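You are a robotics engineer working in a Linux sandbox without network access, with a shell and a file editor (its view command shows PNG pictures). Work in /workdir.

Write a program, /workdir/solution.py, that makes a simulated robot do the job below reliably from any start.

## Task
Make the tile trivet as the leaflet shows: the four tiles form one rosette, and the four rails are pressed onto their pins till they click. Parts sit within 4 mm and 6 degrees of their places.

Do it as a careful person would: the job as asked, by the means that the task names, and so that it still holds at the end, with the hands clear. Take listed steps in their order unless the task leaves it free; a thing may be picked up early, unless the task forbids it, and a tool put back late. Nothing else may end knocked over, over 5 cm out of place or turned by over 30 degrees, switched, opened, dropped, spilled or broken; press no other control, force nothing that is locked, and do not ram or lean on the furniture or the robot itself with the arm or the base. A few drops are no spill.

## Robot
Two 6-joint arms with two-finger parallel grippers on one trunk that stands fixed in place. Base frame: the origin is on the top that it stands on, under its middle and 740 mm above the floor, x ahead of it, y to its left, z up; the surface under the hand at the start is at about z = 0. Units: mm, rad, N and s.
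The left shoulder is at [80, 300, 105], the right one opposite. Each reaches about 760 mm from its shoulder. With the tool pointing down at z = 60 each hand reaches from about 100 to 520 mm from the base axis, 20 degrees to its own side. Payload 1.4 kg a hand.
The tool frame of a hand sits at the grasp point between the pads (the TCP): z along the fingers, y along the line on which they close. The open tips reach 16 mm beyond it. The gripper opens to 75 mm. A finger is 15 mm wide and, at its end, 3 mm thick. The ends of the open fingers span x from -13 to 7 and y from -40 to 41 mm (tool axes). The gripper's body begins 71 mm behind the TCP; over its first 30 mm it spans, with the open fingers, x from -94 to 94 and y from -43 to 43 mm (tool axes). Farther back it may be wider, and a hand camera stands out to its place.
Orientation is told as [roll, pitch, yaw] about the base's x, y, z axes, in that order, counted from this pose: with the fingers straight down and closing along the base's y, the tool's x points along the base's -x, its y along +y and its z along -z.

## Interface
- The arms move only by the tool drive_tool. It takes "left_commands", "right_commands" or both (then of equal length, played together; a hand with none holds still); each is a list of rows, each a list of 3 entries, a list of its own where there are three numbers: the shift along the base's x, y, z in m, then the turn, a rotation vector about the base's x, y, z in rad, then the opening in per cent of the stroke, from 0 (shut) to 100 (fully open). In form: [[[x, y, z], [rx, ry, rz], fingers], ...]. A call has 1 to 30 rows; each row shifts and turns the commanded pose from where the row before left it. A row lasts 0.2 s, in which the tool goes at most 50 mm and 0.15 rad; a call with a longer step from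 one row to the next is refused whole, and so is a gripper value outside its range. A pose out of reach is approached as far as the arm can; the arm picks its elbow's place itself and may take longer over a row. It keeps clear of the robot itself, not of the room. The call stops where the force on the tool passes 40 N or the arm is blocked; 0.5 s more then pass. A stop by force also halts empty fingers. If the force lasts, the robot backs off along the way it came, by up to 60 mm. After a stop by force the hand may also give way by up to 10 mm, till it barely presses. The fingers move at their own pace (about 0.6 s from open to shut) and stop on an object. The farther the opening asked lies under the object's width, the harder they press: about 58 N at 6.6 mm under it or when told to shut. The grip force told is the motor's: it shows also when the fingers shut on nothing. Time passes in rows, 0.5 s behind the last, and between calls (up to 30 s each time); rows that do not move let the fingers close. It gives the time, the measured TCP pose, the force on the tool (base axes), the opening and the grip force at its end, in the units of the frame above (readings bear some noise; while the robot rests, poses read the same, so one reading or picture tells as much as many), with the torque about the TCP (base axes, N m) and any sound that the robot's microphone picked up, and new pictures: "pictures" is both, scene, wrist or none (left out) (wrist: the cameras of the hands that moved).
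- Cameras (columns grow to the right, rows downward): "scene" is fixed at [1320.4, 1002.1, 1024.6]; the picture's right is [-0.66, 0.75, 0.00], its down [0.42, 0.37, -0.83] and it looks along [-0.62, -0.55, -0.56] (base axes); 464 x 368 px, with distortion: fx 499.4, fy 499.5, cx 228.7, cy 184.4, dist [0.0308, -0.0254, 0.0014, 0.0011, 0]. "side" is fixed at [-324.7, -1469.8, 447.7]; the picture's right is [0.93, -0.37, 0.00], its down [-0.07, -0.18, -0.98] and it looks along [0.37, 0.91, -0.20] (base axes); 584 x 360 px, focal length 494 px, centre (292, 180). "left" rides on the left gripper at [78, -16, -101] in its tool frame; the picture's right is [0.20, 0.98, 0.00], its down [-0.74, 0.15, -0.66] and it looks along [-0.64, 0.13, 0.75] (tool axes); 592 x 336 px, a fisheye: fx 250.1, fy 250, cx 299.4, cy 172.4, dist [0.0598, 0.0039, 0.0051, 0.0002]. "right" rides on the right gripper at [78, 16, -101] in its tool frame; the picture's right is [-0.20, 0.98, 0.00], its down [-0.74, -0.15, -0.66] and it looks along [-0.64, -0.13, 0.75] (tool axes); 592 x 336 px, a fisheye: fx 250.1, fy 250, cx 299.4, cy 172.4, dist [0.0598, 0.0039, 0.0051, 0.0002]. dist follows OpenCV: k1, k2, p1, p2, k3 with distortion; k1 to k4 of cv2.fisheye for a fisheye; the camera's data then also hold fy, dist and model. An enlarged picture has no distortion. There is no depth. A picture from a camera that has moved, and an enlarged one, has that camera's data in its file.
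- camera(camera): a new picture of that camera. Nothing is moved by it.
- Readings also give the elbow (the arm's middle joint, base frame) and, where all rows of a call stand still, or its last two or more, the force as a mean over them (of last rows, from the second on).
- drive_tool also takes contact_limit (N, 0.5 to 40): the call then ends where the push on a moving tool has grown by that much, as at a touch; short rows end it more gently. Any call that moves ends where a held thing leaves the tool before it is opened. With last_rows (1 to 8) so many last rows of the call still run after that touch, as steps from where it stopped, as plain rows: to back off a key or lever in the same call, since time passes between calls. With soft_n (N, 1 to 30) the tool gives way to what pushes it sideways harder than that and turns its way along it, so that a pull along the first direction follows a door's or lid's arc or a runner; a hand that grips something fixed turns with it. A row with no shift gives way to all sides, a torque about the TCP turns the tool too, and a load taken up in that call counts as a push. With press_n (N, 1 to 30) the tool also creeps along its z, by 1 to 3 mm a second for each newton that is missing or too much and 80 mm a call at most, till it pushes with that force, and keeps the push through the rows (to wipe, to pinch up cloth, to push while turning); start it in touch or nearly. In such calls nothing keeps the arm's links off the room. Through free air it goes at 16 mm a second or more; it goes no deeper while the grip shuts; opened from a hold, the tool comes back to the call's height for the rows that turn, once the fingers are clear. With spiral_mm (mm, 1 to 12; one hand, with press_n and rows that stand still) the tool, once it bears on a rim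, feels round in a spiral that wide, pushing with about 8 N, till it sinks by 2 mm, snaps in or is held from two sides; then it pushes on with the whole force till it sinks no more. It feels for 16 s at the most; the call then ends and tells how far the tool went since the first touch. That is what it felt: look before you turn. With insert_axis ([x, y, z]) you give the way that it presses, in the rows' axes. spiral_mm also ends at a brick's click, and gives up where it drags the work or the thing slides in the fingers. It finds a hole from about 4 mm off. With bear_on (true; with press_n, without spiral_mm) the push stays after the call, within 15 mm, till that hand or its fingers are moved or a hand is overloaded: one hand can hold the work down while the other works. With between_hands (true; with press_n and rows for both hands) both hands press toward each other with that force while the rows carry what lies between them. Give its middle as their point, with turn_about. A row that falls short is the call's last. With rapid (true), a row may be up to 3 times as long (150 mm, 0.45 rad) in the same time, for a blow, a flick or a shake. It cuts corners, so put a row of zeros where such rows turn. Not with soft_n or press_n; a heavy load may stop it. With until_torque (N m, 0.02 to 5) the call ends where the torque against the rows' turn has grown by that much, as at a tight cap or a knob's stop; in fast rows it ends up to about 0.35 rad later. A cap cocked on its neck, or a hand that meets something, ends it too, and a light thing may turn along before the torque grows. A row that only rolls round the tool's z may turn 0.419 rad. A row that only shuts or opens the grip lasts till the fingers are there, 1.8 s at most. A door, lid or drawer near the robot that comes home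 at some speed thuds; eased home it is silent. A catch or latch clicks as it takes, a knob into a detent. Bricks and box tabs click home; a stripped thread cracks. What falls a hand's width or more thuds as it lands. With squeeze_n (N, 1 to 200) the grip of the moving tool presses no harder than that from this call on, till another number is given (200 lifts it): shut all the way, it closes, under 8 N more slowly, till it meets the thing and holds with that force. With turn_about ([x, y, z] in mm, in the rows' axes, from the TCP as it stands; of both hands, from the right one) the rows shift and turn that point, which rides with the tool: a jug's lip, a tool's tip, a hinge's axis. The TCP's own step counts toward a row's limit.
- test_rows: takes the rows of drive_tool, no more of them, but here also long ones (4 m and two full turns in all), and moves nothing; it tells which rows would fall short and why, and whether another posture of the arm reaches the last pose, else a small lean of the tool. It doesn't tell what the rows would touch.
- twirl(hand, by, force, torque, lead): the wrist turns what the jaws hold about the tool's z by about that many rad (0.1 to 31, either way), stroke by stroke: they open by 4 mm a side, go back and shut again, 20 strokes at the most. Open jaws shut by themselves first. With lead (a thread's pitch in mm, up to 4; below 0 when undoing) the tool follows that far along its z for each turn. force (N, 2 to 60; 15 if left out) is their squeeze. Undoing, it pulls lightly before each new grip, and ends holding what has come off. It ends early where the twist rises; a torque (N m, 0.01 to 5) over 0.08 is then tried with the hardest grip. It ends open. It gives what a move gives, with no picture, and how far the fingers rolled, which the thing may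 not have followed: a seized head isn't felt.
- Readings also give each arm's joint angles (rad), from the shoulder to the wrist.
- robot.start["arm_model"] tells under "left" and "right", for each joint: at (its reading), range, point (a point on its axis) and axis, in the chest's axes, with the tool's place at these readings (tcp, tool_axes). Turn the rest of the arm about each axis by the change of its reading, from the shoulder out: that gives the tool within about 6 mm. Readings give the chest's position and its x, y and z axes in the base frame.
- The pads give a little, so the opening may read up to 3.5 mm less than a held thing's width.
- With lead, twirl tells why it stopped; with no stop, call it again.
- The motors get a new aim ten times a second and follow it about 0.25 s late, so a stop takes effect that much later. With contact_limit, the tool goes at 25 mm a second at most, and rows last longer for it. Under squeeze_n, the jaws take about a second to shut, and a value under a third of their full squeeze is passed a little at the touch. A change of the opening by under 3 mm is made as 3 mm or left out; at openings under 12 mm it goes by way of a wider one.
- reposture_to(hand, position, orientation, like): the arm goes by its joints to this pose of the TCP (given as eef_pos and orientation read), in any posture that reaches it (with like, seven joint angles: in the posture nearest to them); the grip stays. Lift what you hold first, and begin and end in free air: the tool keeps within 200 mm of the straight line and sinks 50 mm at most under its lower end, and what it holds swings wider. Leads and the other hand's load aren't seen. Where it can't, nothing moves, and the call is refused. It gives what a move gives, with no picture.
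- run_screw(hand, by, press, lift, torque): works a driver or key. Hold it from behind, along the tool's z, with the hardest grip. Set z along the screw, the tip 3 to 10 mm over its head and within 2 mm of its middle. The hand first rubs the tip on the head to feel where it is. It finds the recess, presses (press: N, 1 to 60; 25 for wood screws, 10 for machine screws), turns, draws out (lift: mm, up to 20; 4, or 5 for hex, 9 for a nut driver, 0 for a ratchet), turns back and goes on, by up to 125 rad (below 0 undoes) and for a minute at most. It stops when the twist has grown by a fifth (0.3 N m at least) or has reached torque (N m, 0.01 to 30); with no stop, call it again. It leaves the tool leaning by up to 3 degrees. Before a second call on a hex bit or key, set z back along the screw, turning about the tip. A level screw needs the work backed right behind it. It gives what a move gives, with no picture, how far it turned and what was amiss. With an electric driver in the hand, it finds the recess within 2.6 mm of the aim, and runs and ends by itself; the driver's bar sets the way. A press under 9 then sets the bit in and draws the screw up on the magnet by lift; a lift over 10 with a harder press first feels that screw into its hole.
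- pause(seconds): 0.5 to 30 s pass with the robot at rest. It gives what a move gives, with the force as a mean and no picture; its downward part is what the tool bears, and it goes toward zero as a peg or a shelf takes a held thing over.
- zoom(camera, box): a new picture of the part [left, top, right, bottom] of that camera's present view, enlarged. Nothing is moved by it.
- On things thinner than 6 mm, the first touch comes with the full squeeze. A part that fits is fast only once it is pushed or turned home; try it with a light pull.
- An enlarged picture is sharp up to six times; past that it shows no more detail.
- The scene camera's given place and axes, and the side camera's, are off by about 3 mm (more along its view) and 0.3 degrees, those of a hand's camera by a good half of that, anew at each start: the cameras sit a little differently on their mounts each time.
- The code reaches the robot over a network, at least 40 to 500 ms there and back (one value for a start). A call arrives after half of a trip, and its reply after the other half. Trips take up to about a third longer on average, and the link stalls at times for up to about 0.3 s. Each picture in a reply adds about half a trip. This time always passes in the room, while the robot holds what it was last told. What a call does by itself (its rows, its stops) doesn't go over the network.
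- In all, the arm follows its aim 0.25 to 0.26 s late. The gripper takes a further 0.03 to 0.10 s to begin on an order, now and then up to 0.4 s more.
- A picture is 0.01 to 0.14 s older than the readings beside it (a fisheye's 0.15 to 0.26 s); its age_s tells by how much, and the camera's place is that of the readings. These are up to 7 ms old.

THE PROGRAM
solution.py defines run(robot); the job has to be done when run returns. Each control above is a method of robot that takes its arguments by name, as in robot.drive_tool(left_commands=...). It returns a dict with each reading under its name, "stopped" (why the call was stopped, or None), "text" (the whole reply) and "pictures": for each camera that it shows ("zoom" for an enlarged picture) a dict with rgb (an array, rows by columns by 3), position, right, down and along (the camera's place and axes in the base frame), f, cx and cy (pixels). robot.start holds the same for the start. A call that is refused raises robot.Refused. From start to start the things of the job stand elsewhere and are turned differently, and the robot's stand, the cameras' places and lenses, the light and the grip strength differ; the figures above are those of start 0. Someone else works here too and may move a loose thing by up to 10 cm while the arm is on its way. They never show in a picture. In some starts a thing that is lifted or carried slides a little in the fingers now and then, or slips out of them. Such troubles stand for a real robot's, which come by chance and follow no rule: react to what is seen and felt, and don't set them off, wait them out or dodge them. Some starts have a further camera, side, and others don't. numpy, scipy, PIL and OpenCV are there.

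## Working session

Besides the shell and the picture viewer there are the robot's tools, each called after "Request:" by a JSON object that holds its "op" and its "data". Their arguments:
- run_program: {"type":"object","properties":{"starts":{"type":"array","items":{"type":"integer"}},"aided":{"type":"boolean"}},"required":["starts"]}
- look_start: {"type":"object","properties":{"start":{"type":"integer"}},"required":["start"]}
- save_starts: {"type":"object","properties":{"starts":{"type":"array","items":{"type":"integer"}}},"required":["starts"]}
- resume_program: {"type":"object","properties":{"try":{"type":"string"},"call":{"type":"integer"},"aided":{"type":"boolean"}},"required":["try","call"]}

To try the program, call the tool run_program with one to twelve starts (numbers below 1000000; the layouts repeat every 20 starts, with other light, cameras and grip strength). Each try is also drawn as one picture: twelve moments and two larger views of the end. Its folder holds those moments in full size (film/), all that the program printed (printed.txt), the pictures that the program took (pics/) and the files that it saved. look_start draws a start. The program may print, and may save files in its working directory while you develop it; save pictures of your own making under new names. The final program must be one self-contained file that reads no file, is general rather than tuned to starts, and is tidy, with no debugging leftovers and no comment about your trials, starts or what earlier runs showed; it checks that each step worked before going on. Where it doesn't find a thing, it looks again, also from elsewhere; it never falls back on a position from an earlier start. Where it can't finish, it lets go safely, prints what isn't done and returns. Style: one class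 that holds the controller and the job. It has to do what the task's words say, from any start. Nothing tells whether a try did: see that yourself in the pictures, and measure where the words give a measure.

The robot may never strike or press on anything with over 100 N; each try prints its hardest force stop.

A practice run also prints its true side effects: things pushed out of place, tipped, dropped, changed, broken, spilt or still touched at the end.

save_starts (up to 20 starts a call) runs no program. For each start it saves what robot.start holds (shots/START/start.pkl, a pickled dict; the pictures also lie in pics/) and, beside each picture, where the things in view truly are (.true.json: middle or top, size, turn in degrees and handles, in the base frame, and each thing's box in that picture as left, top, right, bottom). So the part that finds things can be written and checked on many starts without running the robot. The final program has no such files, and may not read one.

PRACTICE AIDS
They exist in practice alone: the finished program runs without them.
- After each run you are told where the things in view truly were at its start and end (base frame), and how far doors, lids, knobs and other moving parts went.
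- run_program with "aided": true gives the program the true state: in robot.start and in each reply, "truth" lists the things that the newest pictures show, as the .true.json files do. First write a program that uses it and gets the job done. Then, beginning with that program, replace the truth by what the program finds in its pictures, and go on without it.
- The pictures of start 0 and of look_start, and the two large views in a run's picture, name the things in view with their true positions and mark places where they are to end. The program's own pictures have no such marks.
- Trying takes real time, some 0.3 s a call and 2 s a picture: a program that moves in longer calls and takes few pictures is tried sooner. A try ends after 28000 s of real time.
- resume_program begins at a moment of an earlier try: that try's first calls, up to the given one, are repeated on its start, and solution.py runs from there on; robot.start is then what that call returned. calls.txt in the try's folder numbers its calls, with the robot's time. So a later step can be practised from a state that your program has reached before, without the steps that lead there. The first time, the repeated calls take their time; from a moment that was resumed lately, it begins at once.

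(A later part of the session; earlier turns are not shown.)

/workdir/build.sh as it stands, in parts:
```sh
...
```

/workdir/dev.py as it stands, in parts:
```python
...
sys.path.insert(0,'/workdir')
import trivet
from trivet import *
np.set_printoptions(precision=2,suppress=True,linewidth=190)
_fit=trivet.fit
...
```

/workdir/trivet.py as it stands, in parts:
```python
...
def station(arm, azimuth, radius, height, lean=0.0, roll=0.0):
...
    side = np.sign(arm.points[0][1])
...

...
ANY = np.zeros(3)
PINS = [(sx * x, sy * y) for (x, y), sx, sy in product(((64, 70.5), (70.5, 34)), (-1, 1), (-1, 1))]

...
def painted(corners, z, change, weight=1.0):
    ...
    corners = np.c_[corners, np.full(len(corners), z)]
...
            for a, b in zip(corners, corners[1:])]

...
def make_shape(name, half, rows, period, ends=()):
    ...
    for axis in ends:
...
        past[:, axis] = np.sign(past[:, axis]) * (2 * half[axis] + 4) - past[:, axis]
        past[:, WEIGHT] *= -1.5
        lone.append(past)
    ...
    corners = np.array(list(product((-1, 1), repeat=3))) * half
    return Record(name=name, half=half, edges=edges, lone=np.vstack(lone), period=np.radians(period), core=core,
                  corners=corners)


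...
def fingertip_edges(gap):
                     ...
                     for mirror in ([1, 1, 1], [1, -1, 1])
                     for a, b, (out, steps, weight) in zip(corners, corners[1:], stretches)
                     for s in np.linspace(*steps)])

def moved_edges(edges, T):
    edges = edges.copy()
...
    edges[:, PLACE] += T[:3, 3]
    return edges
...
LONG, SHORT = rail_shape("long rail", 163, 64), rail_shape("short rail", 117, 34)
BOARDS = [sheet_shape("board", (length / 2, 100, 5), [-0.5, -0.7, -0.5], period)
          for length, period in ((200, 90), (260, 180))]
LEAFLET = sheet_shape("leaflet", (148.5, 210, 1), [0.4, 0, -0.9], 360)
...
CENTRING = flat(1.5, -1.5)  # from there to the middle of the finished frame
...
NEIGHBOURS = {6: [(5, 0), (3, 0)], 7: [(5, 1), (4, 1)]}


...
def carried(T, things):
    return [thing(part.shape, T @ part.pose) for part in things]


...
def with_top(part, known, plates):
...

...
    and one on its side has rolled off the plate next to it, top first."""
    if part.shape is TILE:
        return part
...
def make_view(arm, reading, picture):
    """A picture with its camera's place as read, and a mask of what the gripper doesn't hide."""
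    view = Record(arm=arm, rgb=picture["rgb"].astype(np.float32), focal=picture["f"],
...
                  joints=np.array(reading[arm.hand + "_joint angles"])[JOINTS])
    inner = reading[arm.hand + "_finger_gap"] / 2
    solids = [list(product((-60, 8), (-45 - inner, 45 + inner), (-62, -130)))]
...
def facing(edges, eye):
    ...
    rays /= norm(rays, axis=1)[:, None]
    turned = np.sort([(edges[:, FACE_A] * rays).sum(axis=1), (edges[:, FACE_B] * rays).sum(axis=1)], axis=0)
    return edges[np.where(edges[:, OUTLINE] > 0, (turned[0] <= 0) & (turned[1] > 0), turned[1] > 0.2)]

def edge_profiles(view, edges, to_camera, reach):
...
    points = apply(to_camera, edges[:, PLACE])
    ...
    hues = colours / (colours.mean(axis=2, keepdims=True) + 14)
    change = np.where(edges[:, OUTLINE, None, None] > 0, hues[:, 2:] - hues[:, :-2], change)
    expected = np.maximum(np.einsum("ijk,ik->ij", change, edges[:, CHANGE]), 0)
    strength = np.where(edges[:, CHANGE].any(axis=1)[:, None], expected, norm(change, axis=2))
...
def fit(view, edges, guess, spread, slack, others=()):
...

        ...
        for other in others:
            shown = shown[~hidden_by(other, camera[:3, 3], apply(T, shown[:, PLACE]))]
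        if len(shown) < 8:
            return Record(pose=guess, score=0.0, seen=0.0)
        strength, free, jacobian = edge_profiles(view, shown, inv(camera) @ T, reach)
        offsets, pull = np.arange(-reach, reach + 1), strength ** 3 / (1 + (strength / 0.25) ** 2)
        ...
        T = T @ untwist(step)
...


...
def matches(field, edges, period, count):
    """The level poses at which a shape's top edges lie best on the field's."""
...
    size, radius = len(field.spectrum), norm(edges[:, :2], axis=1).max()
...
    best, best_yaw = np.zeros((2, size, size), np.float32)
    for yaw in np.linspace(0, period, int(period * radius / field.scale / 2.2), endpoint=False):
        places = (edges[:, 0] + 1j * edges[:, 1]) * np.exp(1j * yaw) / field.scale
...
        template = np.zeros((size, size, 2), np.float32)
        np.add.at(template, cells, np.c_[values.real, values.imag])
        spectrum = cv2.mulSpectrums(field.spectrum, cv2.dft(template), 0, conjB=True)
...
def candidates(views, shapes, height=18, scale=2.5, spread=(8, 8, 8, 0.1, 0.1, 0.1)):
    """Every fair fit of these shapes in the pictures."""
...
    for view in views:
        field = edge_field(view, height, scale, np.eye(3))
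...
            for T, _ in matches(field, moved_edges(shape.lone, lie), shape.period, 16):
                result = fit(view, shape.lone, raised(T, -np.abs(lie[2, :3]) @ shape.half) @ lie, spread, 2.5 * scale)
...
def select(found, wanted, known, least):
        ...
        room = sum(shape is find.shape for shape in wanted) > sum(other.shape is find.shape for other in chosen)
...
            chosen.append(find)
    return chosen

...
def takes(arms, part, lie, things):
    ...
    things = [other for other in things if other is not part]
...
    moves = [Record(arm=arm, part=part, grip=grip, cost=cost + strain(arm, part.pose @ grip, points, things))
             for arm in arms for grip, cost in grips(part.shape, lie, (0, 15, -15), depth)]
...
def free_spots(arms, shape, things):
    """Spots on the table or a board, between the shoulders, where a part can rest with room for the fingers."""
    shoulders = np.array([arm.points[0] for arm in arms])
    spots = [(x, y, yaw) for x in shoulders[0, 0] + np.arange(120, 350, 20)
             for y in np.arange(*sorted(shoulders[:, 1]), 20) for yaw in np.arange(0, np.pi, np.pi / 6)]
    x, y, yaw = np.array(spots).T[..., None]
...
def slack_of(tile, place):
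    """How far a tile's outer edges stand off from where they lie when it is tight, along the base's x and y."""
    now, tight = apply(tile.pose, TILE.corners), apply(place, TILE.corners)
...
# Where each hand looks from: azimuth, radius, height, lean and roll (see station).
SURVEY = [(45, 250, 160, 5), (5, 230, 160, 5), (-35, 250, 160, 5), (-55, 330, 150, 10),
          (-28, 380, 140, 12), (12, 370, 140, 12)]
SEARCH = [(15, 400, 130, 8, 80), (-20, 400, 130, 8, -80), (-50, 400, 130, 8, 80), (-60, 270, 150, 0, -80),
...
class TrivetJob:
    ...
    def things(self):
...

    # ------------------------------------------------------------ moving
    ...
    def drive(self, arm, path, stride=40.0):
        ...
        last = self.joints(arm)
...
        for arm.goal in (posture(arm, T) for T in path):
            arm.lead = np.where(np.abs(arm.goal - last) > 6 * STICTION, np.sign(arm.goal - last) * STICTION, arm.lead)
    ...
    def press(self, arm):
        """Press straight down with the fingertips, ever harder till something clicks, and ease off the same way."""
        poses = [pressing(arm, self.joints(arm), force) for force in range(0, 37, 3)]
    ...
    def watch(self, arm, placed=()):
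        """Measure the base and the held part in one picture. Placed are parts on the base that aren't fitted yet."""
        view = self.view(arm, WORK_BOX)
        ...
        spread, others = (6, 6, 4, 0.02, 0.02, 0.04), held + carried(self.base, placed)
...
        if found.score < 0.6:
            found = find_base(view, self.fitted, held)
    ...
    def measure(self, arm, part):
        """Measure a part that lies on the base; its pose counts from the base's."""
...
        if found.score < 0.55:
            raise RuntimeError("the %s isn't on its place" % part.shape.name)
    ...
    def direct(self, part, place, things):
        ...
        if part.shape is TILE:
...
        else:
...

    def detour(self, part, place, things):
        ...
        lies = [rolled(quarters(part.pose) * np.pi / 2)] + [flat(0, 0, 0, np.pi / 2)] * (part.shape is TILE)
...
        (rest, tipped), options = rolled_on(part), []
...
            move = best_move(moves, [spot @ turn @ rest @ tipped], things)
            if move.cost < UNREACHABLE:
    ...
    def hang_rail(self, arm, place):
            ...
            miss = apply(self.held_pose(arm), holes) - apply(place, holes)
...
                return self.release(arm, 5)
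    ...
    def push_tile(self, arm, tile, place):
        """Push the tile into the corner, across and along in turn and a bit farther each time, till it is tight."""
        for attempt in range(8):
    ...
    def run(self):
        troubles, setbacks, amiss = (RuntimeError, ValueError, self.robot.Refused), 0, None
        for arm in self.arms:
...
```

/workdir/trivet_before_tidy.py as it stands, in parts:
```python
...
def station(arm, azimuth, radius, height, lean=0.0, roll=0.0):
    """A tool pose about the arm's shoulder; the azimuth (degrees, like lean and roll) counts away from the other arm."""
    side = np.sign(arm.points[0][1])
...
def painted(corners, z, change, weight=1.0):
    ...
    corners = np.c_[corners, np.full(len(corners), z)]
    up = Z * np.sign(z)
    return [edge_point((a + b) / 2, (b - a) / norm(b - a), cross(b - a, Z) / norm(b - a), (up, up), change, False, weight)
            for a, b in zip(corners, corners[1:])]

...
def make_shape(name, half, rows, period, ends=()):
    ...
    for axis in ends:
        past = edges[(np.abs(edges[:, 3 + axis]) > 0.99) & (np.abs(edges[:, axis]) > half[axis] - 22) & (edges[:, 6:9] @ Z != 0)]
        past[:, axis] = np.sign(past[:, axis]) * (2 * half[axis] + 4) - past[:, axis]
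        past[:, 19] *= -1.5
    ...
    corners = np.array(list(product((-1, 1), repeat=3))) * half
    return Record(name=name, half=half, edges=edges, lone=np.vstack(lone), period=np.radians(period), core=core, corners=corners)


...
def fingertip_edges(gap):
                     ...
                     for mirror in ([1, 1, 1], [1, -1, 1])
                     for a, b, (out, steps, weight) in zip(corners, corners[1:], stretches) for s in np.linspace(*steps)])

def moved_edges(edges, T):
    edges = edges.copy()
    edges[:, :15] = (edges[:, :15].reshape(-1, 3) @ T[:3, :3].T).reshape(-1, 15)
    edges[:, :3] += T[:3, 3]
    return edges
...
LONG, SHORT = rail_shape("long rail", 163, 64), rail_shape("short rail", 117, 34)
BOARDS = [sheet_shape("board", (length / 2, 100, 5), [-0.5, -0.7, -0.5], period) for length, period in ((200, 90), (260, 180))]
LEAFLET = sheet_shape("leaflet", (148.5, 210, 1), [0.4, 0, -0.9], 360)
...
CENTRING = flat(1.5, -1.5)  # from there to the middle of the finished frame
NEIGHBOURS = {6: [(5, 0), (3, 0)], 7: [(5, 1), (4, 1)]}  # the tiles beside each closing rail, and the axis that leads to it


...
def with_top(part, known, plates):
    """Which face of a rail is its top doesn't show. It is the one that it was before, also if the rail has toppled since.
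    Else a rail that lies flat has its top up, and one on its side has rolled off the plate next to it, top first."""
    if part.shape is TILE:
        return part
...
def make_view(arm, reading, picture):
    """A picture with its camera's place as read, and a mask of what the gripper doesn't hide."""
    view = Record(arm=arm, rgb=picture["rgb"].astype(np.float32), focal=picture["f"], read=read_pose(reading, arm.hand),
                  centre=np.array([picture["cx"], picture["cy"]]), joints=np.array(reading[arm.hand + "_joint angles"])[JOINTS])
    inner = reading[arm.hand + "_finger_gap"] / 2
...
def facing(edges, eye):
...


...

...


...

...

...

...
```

```bash
cd /workdir && rm -rf src_v4 && cp -r src src_v4 && cp trivet.py trivet_before_tidy.py && cat > e1.py <<'EOF'
from ed import *
import re
sub(G,('''    """A tool pose about the arm's shoulder; the azimuth (degrees, like lean and roll) counts away from the other arm."""''',
'''    """A tool pose about the arm's shoulder. Angles are in degrees; the azimuth counts away from the other arm."""'''))
sub(S,
("ANY = np.zeros(3)\n","PLACE, ALONG, ACROSS, FACE_A, FACE_B, CHANGE = (slice(first, first + 3) for first in range(0, 18, 3))\nOUTLINE, WEIGHT = 18, 19\nANY = np.zeros(3)\n"),
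("""    up = Z * np.sign(z)
    return [edge_point((a + b) / 2, (b - a) / norm(b - a), cross(b - a, Z) / norm(b - a), (up, up), change, False, weight)
""","""    faces = [Z * np.sign(z)] * 2
    return [edge_point((a + b) / 2, (b - a) / norm(b - a), cross(b - a, Z) / norm(b - a), faces, change, False, weight)
"""),
("""        past = edges[(np.abs(edges[:, 3 + axis]) > 0.99) & (np.abs(edges[:, axis]) > half[axis] - 22) & (edges[:, 6:9] @ Z != 0)]
""","""        lengthwise = (np.abs(edges[:, ALONG][:, axis]) > 0.99) & (edges[:, ACROSS] @ Z != 0)
        past = edges[lengthwise & (np.abs(edges[:, axis]) > half[axis] - 22)]
"""),
("""    return Record(name=name, half=half, edges=edges, lone=np.vstack(lone), period=np.radians(period), core=core, corners=corners)
""","""    return Record(name=name, half=half, edges=edges, lone=np.vstack(lone), period=np.radians(period), core=core,
                  corners=corners)
"""),
("""zip(corners, corners[1:], stretches) for s in np.linspace(*steps)])""","""zip(corners, corners[1:], stretches)
                     for s in np.linspace(*steps)])"""),
("""[-0.5, -0.7, -0.5], period) for length,""","""[-0.5, -0.7, -0.5], period)
          for length,"""),
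("""NEIGHBOURS = {6: [(5, 0), (3, 0)], 7: [(5, 1), (4, 1)]}  # the tiles beside each closing rail, and the axis that leads to it
""","""# For the steps that close the frame: the steps of the tiles beside that rail, and the base's axis that leads to it.
NEIGHBOURS = {6: [(5, 0), (3, 0)], 7: [(5, 1), (4, 1)]}
"""),
('''    """Which face of a rail is its top doesn't show. It is the one that it was before, also if the rail has toppled since.
    Else a rail that lies flat has its top up, and one on its side has rolled off the plate next to it, top first."""
''','''    """The part with a guess at which face is its top, for that doesn't show on a rail.

    It is the face that it was before, also if the rail has toppled since. Else a rail that lies flat has its top up,
    and one on its side has rolled off the plate next to it, top first."""
'''),
("edges[:, :15] = (edges[:, :15].reshape(-1, 3) @ T[:3, :3].T).reshape(-1, 15)","edges[:, :CHANGE.start] = (edges[:, :CHANGE.start].reshape(-1, 3) @ T[:3, :3].T).reshape(len(edges), -1)"),
)
sub(V,
("""    view = Record(arm=arm, rgb=picture["rgb"].astype(np.float32), focal=picture["f"], read=read_pose(reading, arm.hand),
                  centre=np.array([picture["cx"], picture["cy"]]), joints=np.array(reading[arm.hand + "_joint angles"])[JOINTS])
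""","""    view = Record(arm=arm, rgb=picture["rgb"].astype(np.float32), focal=picture["f"],
                  centre=np.array([picture["cx"], picture["cy"]]), read=read_pose(reading, arm.hand),
                  joints=np.array(reading[arm.hand + "_joint angles"])[JOINTS])
"""),
("""For each edge point: how strong an edge there is at each pixel across it, and how a twist of the thing moves it.""","""For each edge point: the strength of edge at each pixel across it, and how a twist of the thing moves it."""),
("""Draw a thing's pose onto the edges in a picture, from up to slack mm off and within spread (mm, rad) of the guess.""","""Fit a thing's pose to the edges in a picture, from up to slack mm off and within spread (mm, rad) of a guess."""),
("""            weight = np.maximum(shown[:, 19], 0) * free * mass / (mass + 0.05 ** 3) / (width ** 2 + 3 * (found - jacobian @ step) ** 2)
""","""            trust = np.maximum(shown[:, 19], 0) * free * mass / (mass + 0.05 ** 3)
            weight = trust / (width ** 2 + 3 * (found - jacobian @ step) ** 2)
"""),
("""    peak = strength[:, 2:5].max(axis=1)
    met = peak ** 2 / (peak ** 2 + 0.06 ** 2) * (peak > 0.8 * strength.max(axis=1)) * np.exp(-(found - jacobian @ step) ** 2)
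""","""    peak, left = strength[:, 2:5].max(axis=1), found - jacobian @ step
    met = peak ** 2 / (peak ** 2 + 0.06 ** 2) * (peak > 0.8 * strength.max(axis=1)) * np.exp(-left ** 2)
"""),
("""    return Record(pose=T, score=met * free @ shown[:, 19] / total, seen=total / np.maximum(turned[:, 19], 0).sum(),
                  view=view, to_camera=inv(camera) @ T, information=information, pixels=pixels[free], met=met[free])
""","""    return Record(pose=T, score=met * free @ shown[:, 19] / total, seen=total / np.maximum(turned[:, 19], 0).sum(),
                  view=view, to_camera=inv(camera) @ T, information=information)
"""),
("strength, free, jacobian, pixels = edge_profiles","strength, free, jacobian = edge_profiles"),
("np.c_[slope, np.cross(edges[:, :3], slope)], pixels\n","np.c_[slope, np.cross(edges[:, :3], slope)]\n"),
("""    edges = edges[(np.abs(edges[:, 5]) < 0.1) & (np.maximum(edges[:, 11], edges[:, 14]) > 0.9)]
    size, radius = len(field.spectrum), norm(edges[:, :2], axis=1).max()
""","""    edges = edges[(np.abs(edges[:, ALONG] @ Z) < 0.1) & (np.maximum(edges[:, FACE_A] @ Z, edges[:, FACE_B] @ Z) > 0.9)]
    size, radius = len(field.spectrum), norm(edges[:, :2], axis=1).max()
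    weights = edges[:, WEIGHT] / np.maximum(edges[:, WEIGHT], 0).sum()
    directions = np.arctan2(edges[:, ALONG] @ Y, edges[:, ALONG] @ X)
"""),
("""        values = -edges[:, 19] * np.exp(2j * (np.arctan2(edges[:, 4], edges[:, 3]) + yaw)) / np.maximum(edges[:, 19], 0).sum()
""","""        cells = np.round(places.imag).astype(int), np.round(places.real).astype(int)
        values = -weights * np.exp(2j * (directions + yaw))
"""),
("(np.round(places.imag).astype(int), np.round(places.real).astype(int)), np.c_","cells, np.c_"),
("""    found = []
    for view in views:
        field = edge_field(view, height, scale, np.eye(3))
        for shape, lie in [(shape, np.eye(4)) for shape in shapes] + [(s, ON_SIDE) for s in shapes if s is LONG or s is SHORT]:
""","""    found, rails = [], [shape for shape in shapes if shape is LONG or shape is SHORT]
    for view in views:
        field = edge_field(view, height, scale, np.eye(3))
        for shape, lie in [(shape, np.eye(4)) for shape in shapes] + [(shape, ON_SIDE) for shape in rails]:
"""),
("""        if room and find.merit > least and not any(overlap(find, other) or alike(find, other, 18) for other in chosen + known):
            chosen.append(find)
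""","""        clashes = (overlap(find, other) or alike(find, other, 18) for other in chosen + known)
        if room and find.merit > least and not any(clashes):
            chosen.append(find)
"""))
sub(P,
("""    hemmed = sum(other.shape is TILE and outside(part, apply(other.pose, TILE.corners)).min() < 5 for other in things) > 1
    depth = GRIP_DEPTH / 2 if hemmed and part.shape is not TILE else GRIP_DEPTH
""","""    beside = sum(other.shape is TILE and outside(part, apply(other.pose, TILE.corners)).min() < 5 for other in things)
    depth = GRIP_DEPTH / 2 if beside > 1 and part.shape is not TILE else GRIP_DEPTH
"""),
("Poses on the table or a board between the shoulders where a part can rest with room for the fingers, the roomiest first.","Spots on the table or a board, between the shoulders, where a part can rest with room for the fingers."),
("""for x in shoulders[0, 0] + np.arange(120, 350, 20) for y in np.arange(*sorted(shoulders[:, 1]), 20)
             for yaw in""","""for x in shoulders[0, 0] + np.arange(120, 350, 20)
             for y in np.arange(*sorted(shoulders[:, 1]), 20) for yaw in"""),
("How far a tile's outer edges stand off from where they lie when it is tight: along the base's x, and along its y.","How far a tile's outer edges stand off from where they lie when it is tight, along the base's x and y."))
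sub(M,
("(-55, 330, 150, 10), (-28,","(-55, 330, 150, 10),\n          (-28,"),
("""        pins = [thing(PIN, flat(x, y, 11)) for x, y in PINS]
        return self.loose + self.boards + self.stands + carried(self.base, [thing(BASE, np.eye(4))] + pins + self.fitted)
""","""        bare = [thing(BASE, np.eye(4))] + [thing(PIN, flat(x, y, 11)) for x, y in PINS]
        return self.loose + self.boards + self.stands + carried(self.base, bare + self.fitted)
"""),
("""        rows, aim = [], forward(arm, last + arm.lead + 0.4 * np.clip(arm.goal - last, -2 * STICTION, 2 * STICTION)) @ arm.tool
""","""        lag = np.clip(arm.goal - last, -2 * STICTION, 2 * STICTION)
        rows, aim = [], forward(arm, last + arm.lead + 0.4 * lag) @ arm.tool
"""),
("Press straight down with the fingertips, harder and harder till something clicks, and ease off the same way.","Press straight down with the fingertips, ever harder till something clicks, and ease off the same way."),
("@ part.pose for yaw in (0, 0.1, -0.1) for shift in NEARBY)","@ part.pose\n                   for yaw in (0, 0.1, -0.1) for shift in NEARBY)"),
("Measure the base, and the part in the hand, in one picture. Placed are parts on the base that aren't fitted yet.","Measure the base and the held part in one picture. Placed are parts on the base that aren't fitted yet."),
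("""        found = best_of((fit_base(view, self.fitted, self.base @ pose(p=shift / 2), spread, 8, others) for shift in NEARBY), 0.86)
""","""        guesses = (self.base @ pose(p=shift / 2) for shift in NEARBY)
        found = best_of((fit_base(view, self.fitted, guess, spread, 8, others) for guess in guesses), 0.86)
"""),
("""        view = self.watch(arm, [part])
        found = fit(view, part.shape.edges, self.base @ part.pose, (5, 5, 3, 0.03, 0.05, 0.08), 7, carried(self.base, self.fitted))
""","""        view, spread = self.watch(arm, [part]), (5, 5, 3, 0.03, 0.05, 0.08)
        found = fit(view, part.shape.edges, self.base @ part.pose, spread, 7, carried(self.base, self.fitted))
"""),
("""            return best_move(takes(self.arms, part, flat(0, 0, 0, yaw_of(place)), things), [self.base @ LANDING @ place], things)
        goals = [self.base @ raised(place, 8) @ turn for turn in (np.eye(4), HALF_TURN)]
        return best_move(takes(self.arms, part, np.eye(4), things), goals, things)
""","""            lie, goals = flat(0, 0, 0, yaw_of(place)), [self.base @ LANDING @ place]
        else:
            lie, goals = np.eye(4), [self.base @ raised(place, 8) @ turn for turn in (np.eye(4), HALF_TURN)]
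        return best_move(takes(self.arms, part, lie, things), goals, things)
"""),
("""        moves = sorted((move for lie in lies for move in takes(self.arms, part, lie, things)), key=lambda move: move.cost)[:24]
        (rest, tipped), options = rolled_on(part), []
        for spot, turn in product(free_spots(self.arms, part.shape, things)[:300] if moves else [], (np.eye(4), HALF_TURN)):
""","""        moves = [move for lie in lies for move in takes(self.arms, part, lie, things)]
        moves = sorted(moves, key=lambda move: move.cost)[:24]
        spots = free_spots(self.arms, part.shape, things)[:300] if moves else []
        (rest, tipped), options = rolled_on(part), []
        for spot, turn in product(spots, (np.eye(4), HALF_TURN)):
"""),
("Push the tile into the corner, across and along in turn and a little farther each time, till it sits tight.","Push the tile into the corner, across and along in turn and a bit farther each time, till it is tight."),
("            if miss[:, 2].max() < 8.3 and np.abs(miss[:, :2]).max() < 2:","            if self.clicked or (miss[:, 2].max() < 8.3 and np.abs(miss[:, :2]).max() < 2):"),
("(RuntimeError, np.linalg.LinAlgError, self.robot.Refused)","(RuntimeError, ValueError, self.robot.Refused)"),
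)
for f in (S,V,P,M):
    s=open(f).read()
    for a,b in (("[:, 19]","[:, WEIGHT]"),("[:, 18]","[:, OUTLINE]"),("[:, 18, None","[:, OUTLINE, None"),("[:, 15:18]","[:, CHANGE]"),("[:, 9:12]","[:, FACE_A]"),("[:, 12:15]","[:, FACE_B]"),("[:, 6:9]","[:, ACROSS]"),("[:, 3:6]","[:, ALONG]"),("edges[:, :3]","edges[:, PLACE]"),("shown[:, :3]","shown[:, PLACE]")):
        s=s.replace(a,b)
    open(f,'w').write(s)
for f in (G,S,V,P,M):
    s=open(f).read()
    if f!=G: s="\n"+s
    open(f,'w').write(s)
EOF
python3 e1.py && ./build.sh && awk 'length>120 {print FILENAME": "$0}' src/*.py; grep -n -B3 -A2 -- "^# -----" trivet.py | cut -c1-100
```

```text
src/30_vision.py:     return Record(pose=T, score=met * free @ shown[:, WEIGHT] / total, seen=total / np.maximum(turned[:, WEIGHT], 0).sum(),
18-USUAL_ERRORS = np.r_[np.radians([0, -0.3, 0, 0, 0, 0, 1.0, 0.2]), 0, 0, 0]
19-ERROR_SPREAD = np.r_[np.radians([0.6, 0.4, 1.3, 1.7, 1.6, 2.5, 0.3, 0.3]), 1, 1, 1]
20-
21:# ---------------------------------------------------------------- geometry
22-
23-X, Y, Z = np.eye(3)
--
190-    return flat(*arm.points[0][:2], 0, side * np.radians(azimuth)) @ pose(R, (radius, 0, height)
191-
192-
193:# ---------------------------------------------------------------- shapes
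194-# A shape is a box with points on the edges that show in a picture. Each point is a row of six v
195-# its place, the edge's direction, the way across it, the normals of the two faces that meet the
--
402-    return thing(part.shape, max(options, key=lambda T: min(outside(other, apply(T, 15 * Z)) for
403-
404-
405:# ---------------------------------------------------------------- vision
406-
407-# Sections of a finger: z, x from, x to, thickness.
--
704-    return [thing(STAND, f.pose @ LEANING @ flat(0, 0, 4 - STAND.half[2])) for f in best]
705-
706-
707:# ---------------------------------------------------------------- planning
708-
709-UNREACHABLE, DETOUR_COST = 1000.0, 8.0
--
842-    return np.array([now[:, 0].max() - tight[:, 0].max(), tight[:, 1].min() - now[:, 1].min()])
843-
844-
845:# ---------------------------------------------------------------- the job
846-
847-# Where each hand looks from: azimuth, radius, height, lean and roll (see station).
```

```bash
cd /workdir && cat > e1.py <<'EOF'
from ed import *
sub(V,("""    total = np.maximum(shown[:, WEIGHT], 0) @ free + 1e-9
    return Record(pose=T, score=met * free @ shown[:, WEIGHT] / total, seen=total / np.maximum(turned[:, WEIGHT], 0).sum(),
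                  view=view, to_camera=inv(camera) @ T, information=information)
""","""    total, possible = np.maximum(shown[:, WEIGHT], 0) @ free + 1e-9, np.maximum(turned[:, WEIGHT], 0).sum()
    return Record(pose=T, score=met * free @ shown[:, WEIGHT] / total, seen=total / possible,
                  view=view, to_camera=inv(camera) @ T, information=information)
"""))
s=open('/workdir/dev.py').read()
s=s.replace("import trivet\nfrom trivet import *\n","""import types
trivet=sys.modules['trivet']=types.ModuleType('trivet')
exec(compile(open('/workdir/trivet.py').read().replace("information=information)","information=information, met=met[free], pixels=project(view, apply(inv(camera) @ T, shown[:, PLACE]))[free])"),'/workdir/trivet.py','exec'),trivet.__dict__)
from trivet import *
""",1)
open('/workdir/dev.py','w').write(s)
EOF
python3 e1.py && ./build.sh && python3 -c "import dev"; cat t11.py | head -30; cat data.py | head -20
```

```text
from data import *
import time,sys
for n in map(int,sys.argv[1:]) if sys.argv[1:] else range(20,40):
    arms,V,truth,base,mis=cached(n); t0=time.time()
    arms=list(arms.values())
    for a in arms:
        a.errors=anchored(a,USUAL_ERRORS); a.limits[2,0]=.54
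    S=sorted(filter(None,map(find_base,V)),key=lambda f:-f.score)
    M=[landmark(S,True)]; calibrate(arms,M)
    F=candidates(V,(TILE,LONG,SHORT),18,2.5,(8,8,8,.1,.1,.1)); t1=time.time()
    G=clusters(F); M+=[landmark(g) for g in G]; calibrate(arms,M); t2=time.time()
    B=thing(BASE,agreed(M[0],camera_pose)[0])
    boards=find_boards(V,B); leaf=find_leaflet(V)
    wanted=[s for s,_ in STEPS]; F=list(rated(F,V))
    parts=select(F,wanted,[B],1.2)
    for f in parts:
        g=[k for k in F if k.score>.7 and alike(f,k,15)]
        f.pose=agreed(landmark([f]+g),camera_pose)[0]
    out=[]; B.merit=0
    for f in [B]+boards+parts:
        c=[x for x in truth if (f.shape.name in x['name'] and (f.shape.name=='board')==('board' in x['name']))]
        x=min(c,key=lambda x:norm(f.pose[:3,3]-x['centre']))
        out.append('%s %.0f/%.0f(%.2f)'%(f.shape.name[:1],norm(f.pose[:3,3]-x['centre']+(5.5*Z if f is B else 0)),abs(np.degrees(np.arccos(f.pose[2,2]))-x['tilt']),f.merit))
    extra=select(F,wanted,parts+[B],0.)
    print(n,'%.0f %.0f %.0f'%(t1-t0,t2-t1,time.time()-t2),len(S),len(G),max(norm(agreed(m,camera_pose)[1],axis=1).max() for m in M).round(1),len(leaf),len(parts),' '.join(out),'|',['%s %.2f'%(f.shape.name[:1],f.merit) for f in extra[:1]],flush=True)
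    pickle.dump((arms,[(f.shape.name,f.shape.half,f.pose) for f in [B]+boards+leaf+parts]),open('v/things%d.pkl'%n,'wb'))
import pickle,glob,numpy as np,cv2
import trivet as t
from trivet import *
np.set_printoptions(precision=2,suppress=True,linewidth=170)
DIRS={int(d.split('start')[1]):d for d in glob.glob('/workdir/runs/009_start*')+glob.glob('/workdir/runs/01[01]_start*')+['/workdir/runs/007_start20']}
def load(n):
    s,log,st=pickle.load(open(DIRS[n]+'/log.pkl','rb'))
    arms={h:make_arm(s,h) for h in HANDS}
    V=[]
    for l in log:
        v=make_view(arms[l[1]],l[2],l[3]); v.tag=l[0]; V.append(v)
    truth=[]
    for lst in [s['truth']]+[l[4] or [] for l in log if len(l)>4]:
        for x in lst:
            if x['centre'][2]>0 and not any(y['name']==x['name'] and norm(np.array(y['centre'])-x['centre'])<5 for y in truth): truth.append(x)
    return arms,V,truth
def draw(v,fits,scale=1):
    im=cv2.cvtColor(v.rgb.astype(np.uint8),cv2.COLOR_RGB2BGR); im[v.free<.5]=im[v.free<.5]//2+[60,0,0]
    im=cv2.resize(im,None,fx=scale,fy=scale,interpolation=cv2.INTER_CUBIC)
    for f in fits:
```

```bash
cd /workdir && cat > t38.py <<'EOF'
import pickle,glob,numpy as np,importlib,time
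from types import SimpleNamespace as R
DIRS={int(d.split('start')[1]):d for d in glob.glob('/workdir/runs/009_start*')+glob.glob('/workdir/runs/01[01]_start*')}
for n in (29,34):
    s,log,st=pickle.load(open(DIRS[n]+'/log.pkl','rb')); out=[]
    for name in ('trivet_before_tidy','trivet'):
        m=importlib.import_module(name); j=m.TrivetJob(R(start=s)); A={a.hand:a for a in j.arms}
        j.take_stock([m.make_view(A[l[1]],l[2],l[3]) for l in log],[18])
        mv=[j.plan(*m.STEPS[k]) for k in (0,1,2)]
        out.append(np.array([j.base]+[x.pose for x in j.loose+j.boards+j.stands]+[x.goal@x.grip for x in mv]))
    print(n,out[0].shape,out[1].shape,np.abs(out[0]-out[1]).max())
EOF
python3 t38.py; cat t13.py | head -30
```

```text
29 (15, 4, 4) (15, 4, 4) 0.0
34 (15, 4, 4) (15, 4, 4) 0.0
from data import *
import time,sys
SH={'base':BASE,'tile':TILE,'long rail':LONG,'short rail':SHORT,'leaflet':LEAFLET}
for n in map(int,sys.argv[1:]) if sys.argv[1:] else range(20,40):
    arms,T=pickle.load(open('v/things%d.pkl'%n,'rb'))
    T=[thing(SH.get(a) or BOARDS[int(h[0]>110)],p) for a,h,p in T]
    j=TrivetJob.__new__(TrivetJob); j.arms=arms; [setattr(a,"tried",[]) for a in arms]; j.fitted=[]; j.base=T[0].pose
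    j.base = j.base if j.base[:2, 1] @ (j.base[:2, 3] - arms[0].points[0][:2]) > 0 else j.base @ HALF_TURN
    j.boards=[x for x in T if x.shape.name=='board']; j.stands=[thing(STAND,x.pose@flat(0,0,-96)) for x in T if x.shape is LEAFLET]; j.loose=[thing(x.shape,squared(x.shape,x.pose)) for x in T[1:] if x.shape.name not in('board','leaflet')]
    j.loose=[with_top(x,[],j.boards+[thing(BASE,j.base)]) for x in j.loose]
    for x in j.loose:
        if quarters(x.pose): print('  on side',x.pose[:3,3],'top',x.pose[:3,2])
    out=[];t0=time.time()
    for shape,place in STEPS:
        for k in range(4):
            try: m=j.plan(shape,place)
            except RuntimeError as e: out.append('FAIL '+str(e)); break
            j.loose=[x for x in j.loose if x is not m.part]
            lean=np.degrees(np.arccos(np.abs(m.grip[:3,2]).max()))
            if hasattr(m,'rest'):
                j.loose.append(thing(shape,m.rest)); out.append('[%s%.0f/%.0f@%d,%d,%d]'%(m.arm.hand[0],m.cost,lean,*m.rest[:3,3]))
            else: out.append('%s%.0f/%.0f'%(m.arm.hand[0].upper(),m.cost,lean)); break
        j.fitted.append(thing(shape,place))
    print(n,'%.0fs'%(time.time()-t0),' '.join(out),flush=True)
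```

```bash
cd /workdir && cat > t39.py <<'EOF'
import pickle,sys,time
from trivet import *
SH={'base':BASE,'tile':TILE,'long rail':LONG,'short rail':SHORT,'leaflet':LEAFLET}
def job(n):
    arms,T=pickle.load(open('v/things%d.pkl'%n,'rb'))
    T=[thing(SH.get(a) or BOARDS[int(h[0]>110)],p) for a,h,p in T]
    j=TrivetJob.__new__(TrivetJob); j.arms=arms; [setattr(a,"tried",[]) for a in arms]; j.fitted=[]; j.base=T[0].pose
    j.base = j.base if j.base[:2, 1] @ (j.base[:2, 3] - arms[0].points[0][:2]) > 0 else j.base @ HALF_TURN
    j.boards=[x for x in T if x.shape.name=='board']; j.stands=[thing(STAND,x.pose@flat(0,0,-96)) for x in T if x.shape is LEAFLET]; j.loose=[thing(x.shape,squared(x.shape,x.pose)) for x in T[1:] if x.shape.name not in('board','leaflet')]
    j.loose=[with_top(x,[],j.boards+[thing(BASE,j.base)]) for x in j.loose]
    return j
if __name__=='__main__':
  rng=np.random.default_rng(int(sys.argv[1])); bad=tot=0
  for n in range(20,40):
    for trial in range(int(sys.argv[2])):
        j=job(n)
        while True:
            p=j.loose[rng.integers(8)]; a=rng.uniform(0,7); d=rng.uniform(40,100); c=p.pose[:2,3]+d*np.array([np.cos(a),np.sin(a)])
            on=any(outside(b,np.r_[c,b.pose[2,3]])<0 for b in j.boards)
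            q=thing(p.shape,flat(*c,10*on+p.shape.half[2],yaw_of(p.pose)+rng.uniform(-.3,.3)))
            C=apply(q.pose,q.shape.core)
            if all(min(outside(o,np.c_[C[:,:2],np.full(len(C),o.pose[2,3])]))>6 for o in j.loose+[thing(BASE,j.base)] if o is not p) and outside(j.stands[0],C).min()>0 and min(norm(C[:,:2]-x.points[0][:2],axis=1).min() for x in j.arms)>60 and c[1]>-440: break
        p.pose=q.pose; tot+=1; worst=0
        for shape,place in STEPS:
            for k in range(4):
                try: m=j.plan(shape,place)
                except RuntimeError as e: print(n,'FAIL',shape.name,'moved',p.shape.name,c.round(),'by %.0f'%d,'yaw %.0f'%np.degrees(yaw_of(p.pose)),flush=True); bad+=1; break
                j.loose=[x for x in j.loose if x is not m.part]
                if hasattr(m,'rest'): j.loose.append(thing(shape,m.rest))
                else: break
            else: print(n,'LOOP',shape.name,c.round(),flush=True); bad+=1
            j.fitted.append(thing(shape,place))
  print(bad,'of',tot)
EOF
export OMP_NUM_THREADS=1 OPENBLAS_NUM_THREADS=1; (timeout 560 python3 t39.py 1 3 > v/s1.txt 2>&1 &) ; timeout 560 python3 t39.py 2 3 > v/s2.txt 2>&1; sleep 10; cat v/s1.txt v/s2.txt
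```

```text
0 of 60
0 of 60
```

```bash
cd /workdir && cp trivet.py solution.py; grep -n -E "open\(|import |print\(" solution.py
```

```text
2:from contextlib import suppress
3:from itertools import product
4:from types import SimpleNamespace as Record
6:import cv2
7:import numpy as np
8:from scipy.optimize import least_squares, linear_sum_assignment
9:from scipy.spatial.transform import Rotation
1355:                print("Setback:", trouble)
1361:        print("Not done, not in place: " + ", ".join(missing) if missing else "The trivet is assembled.")
```

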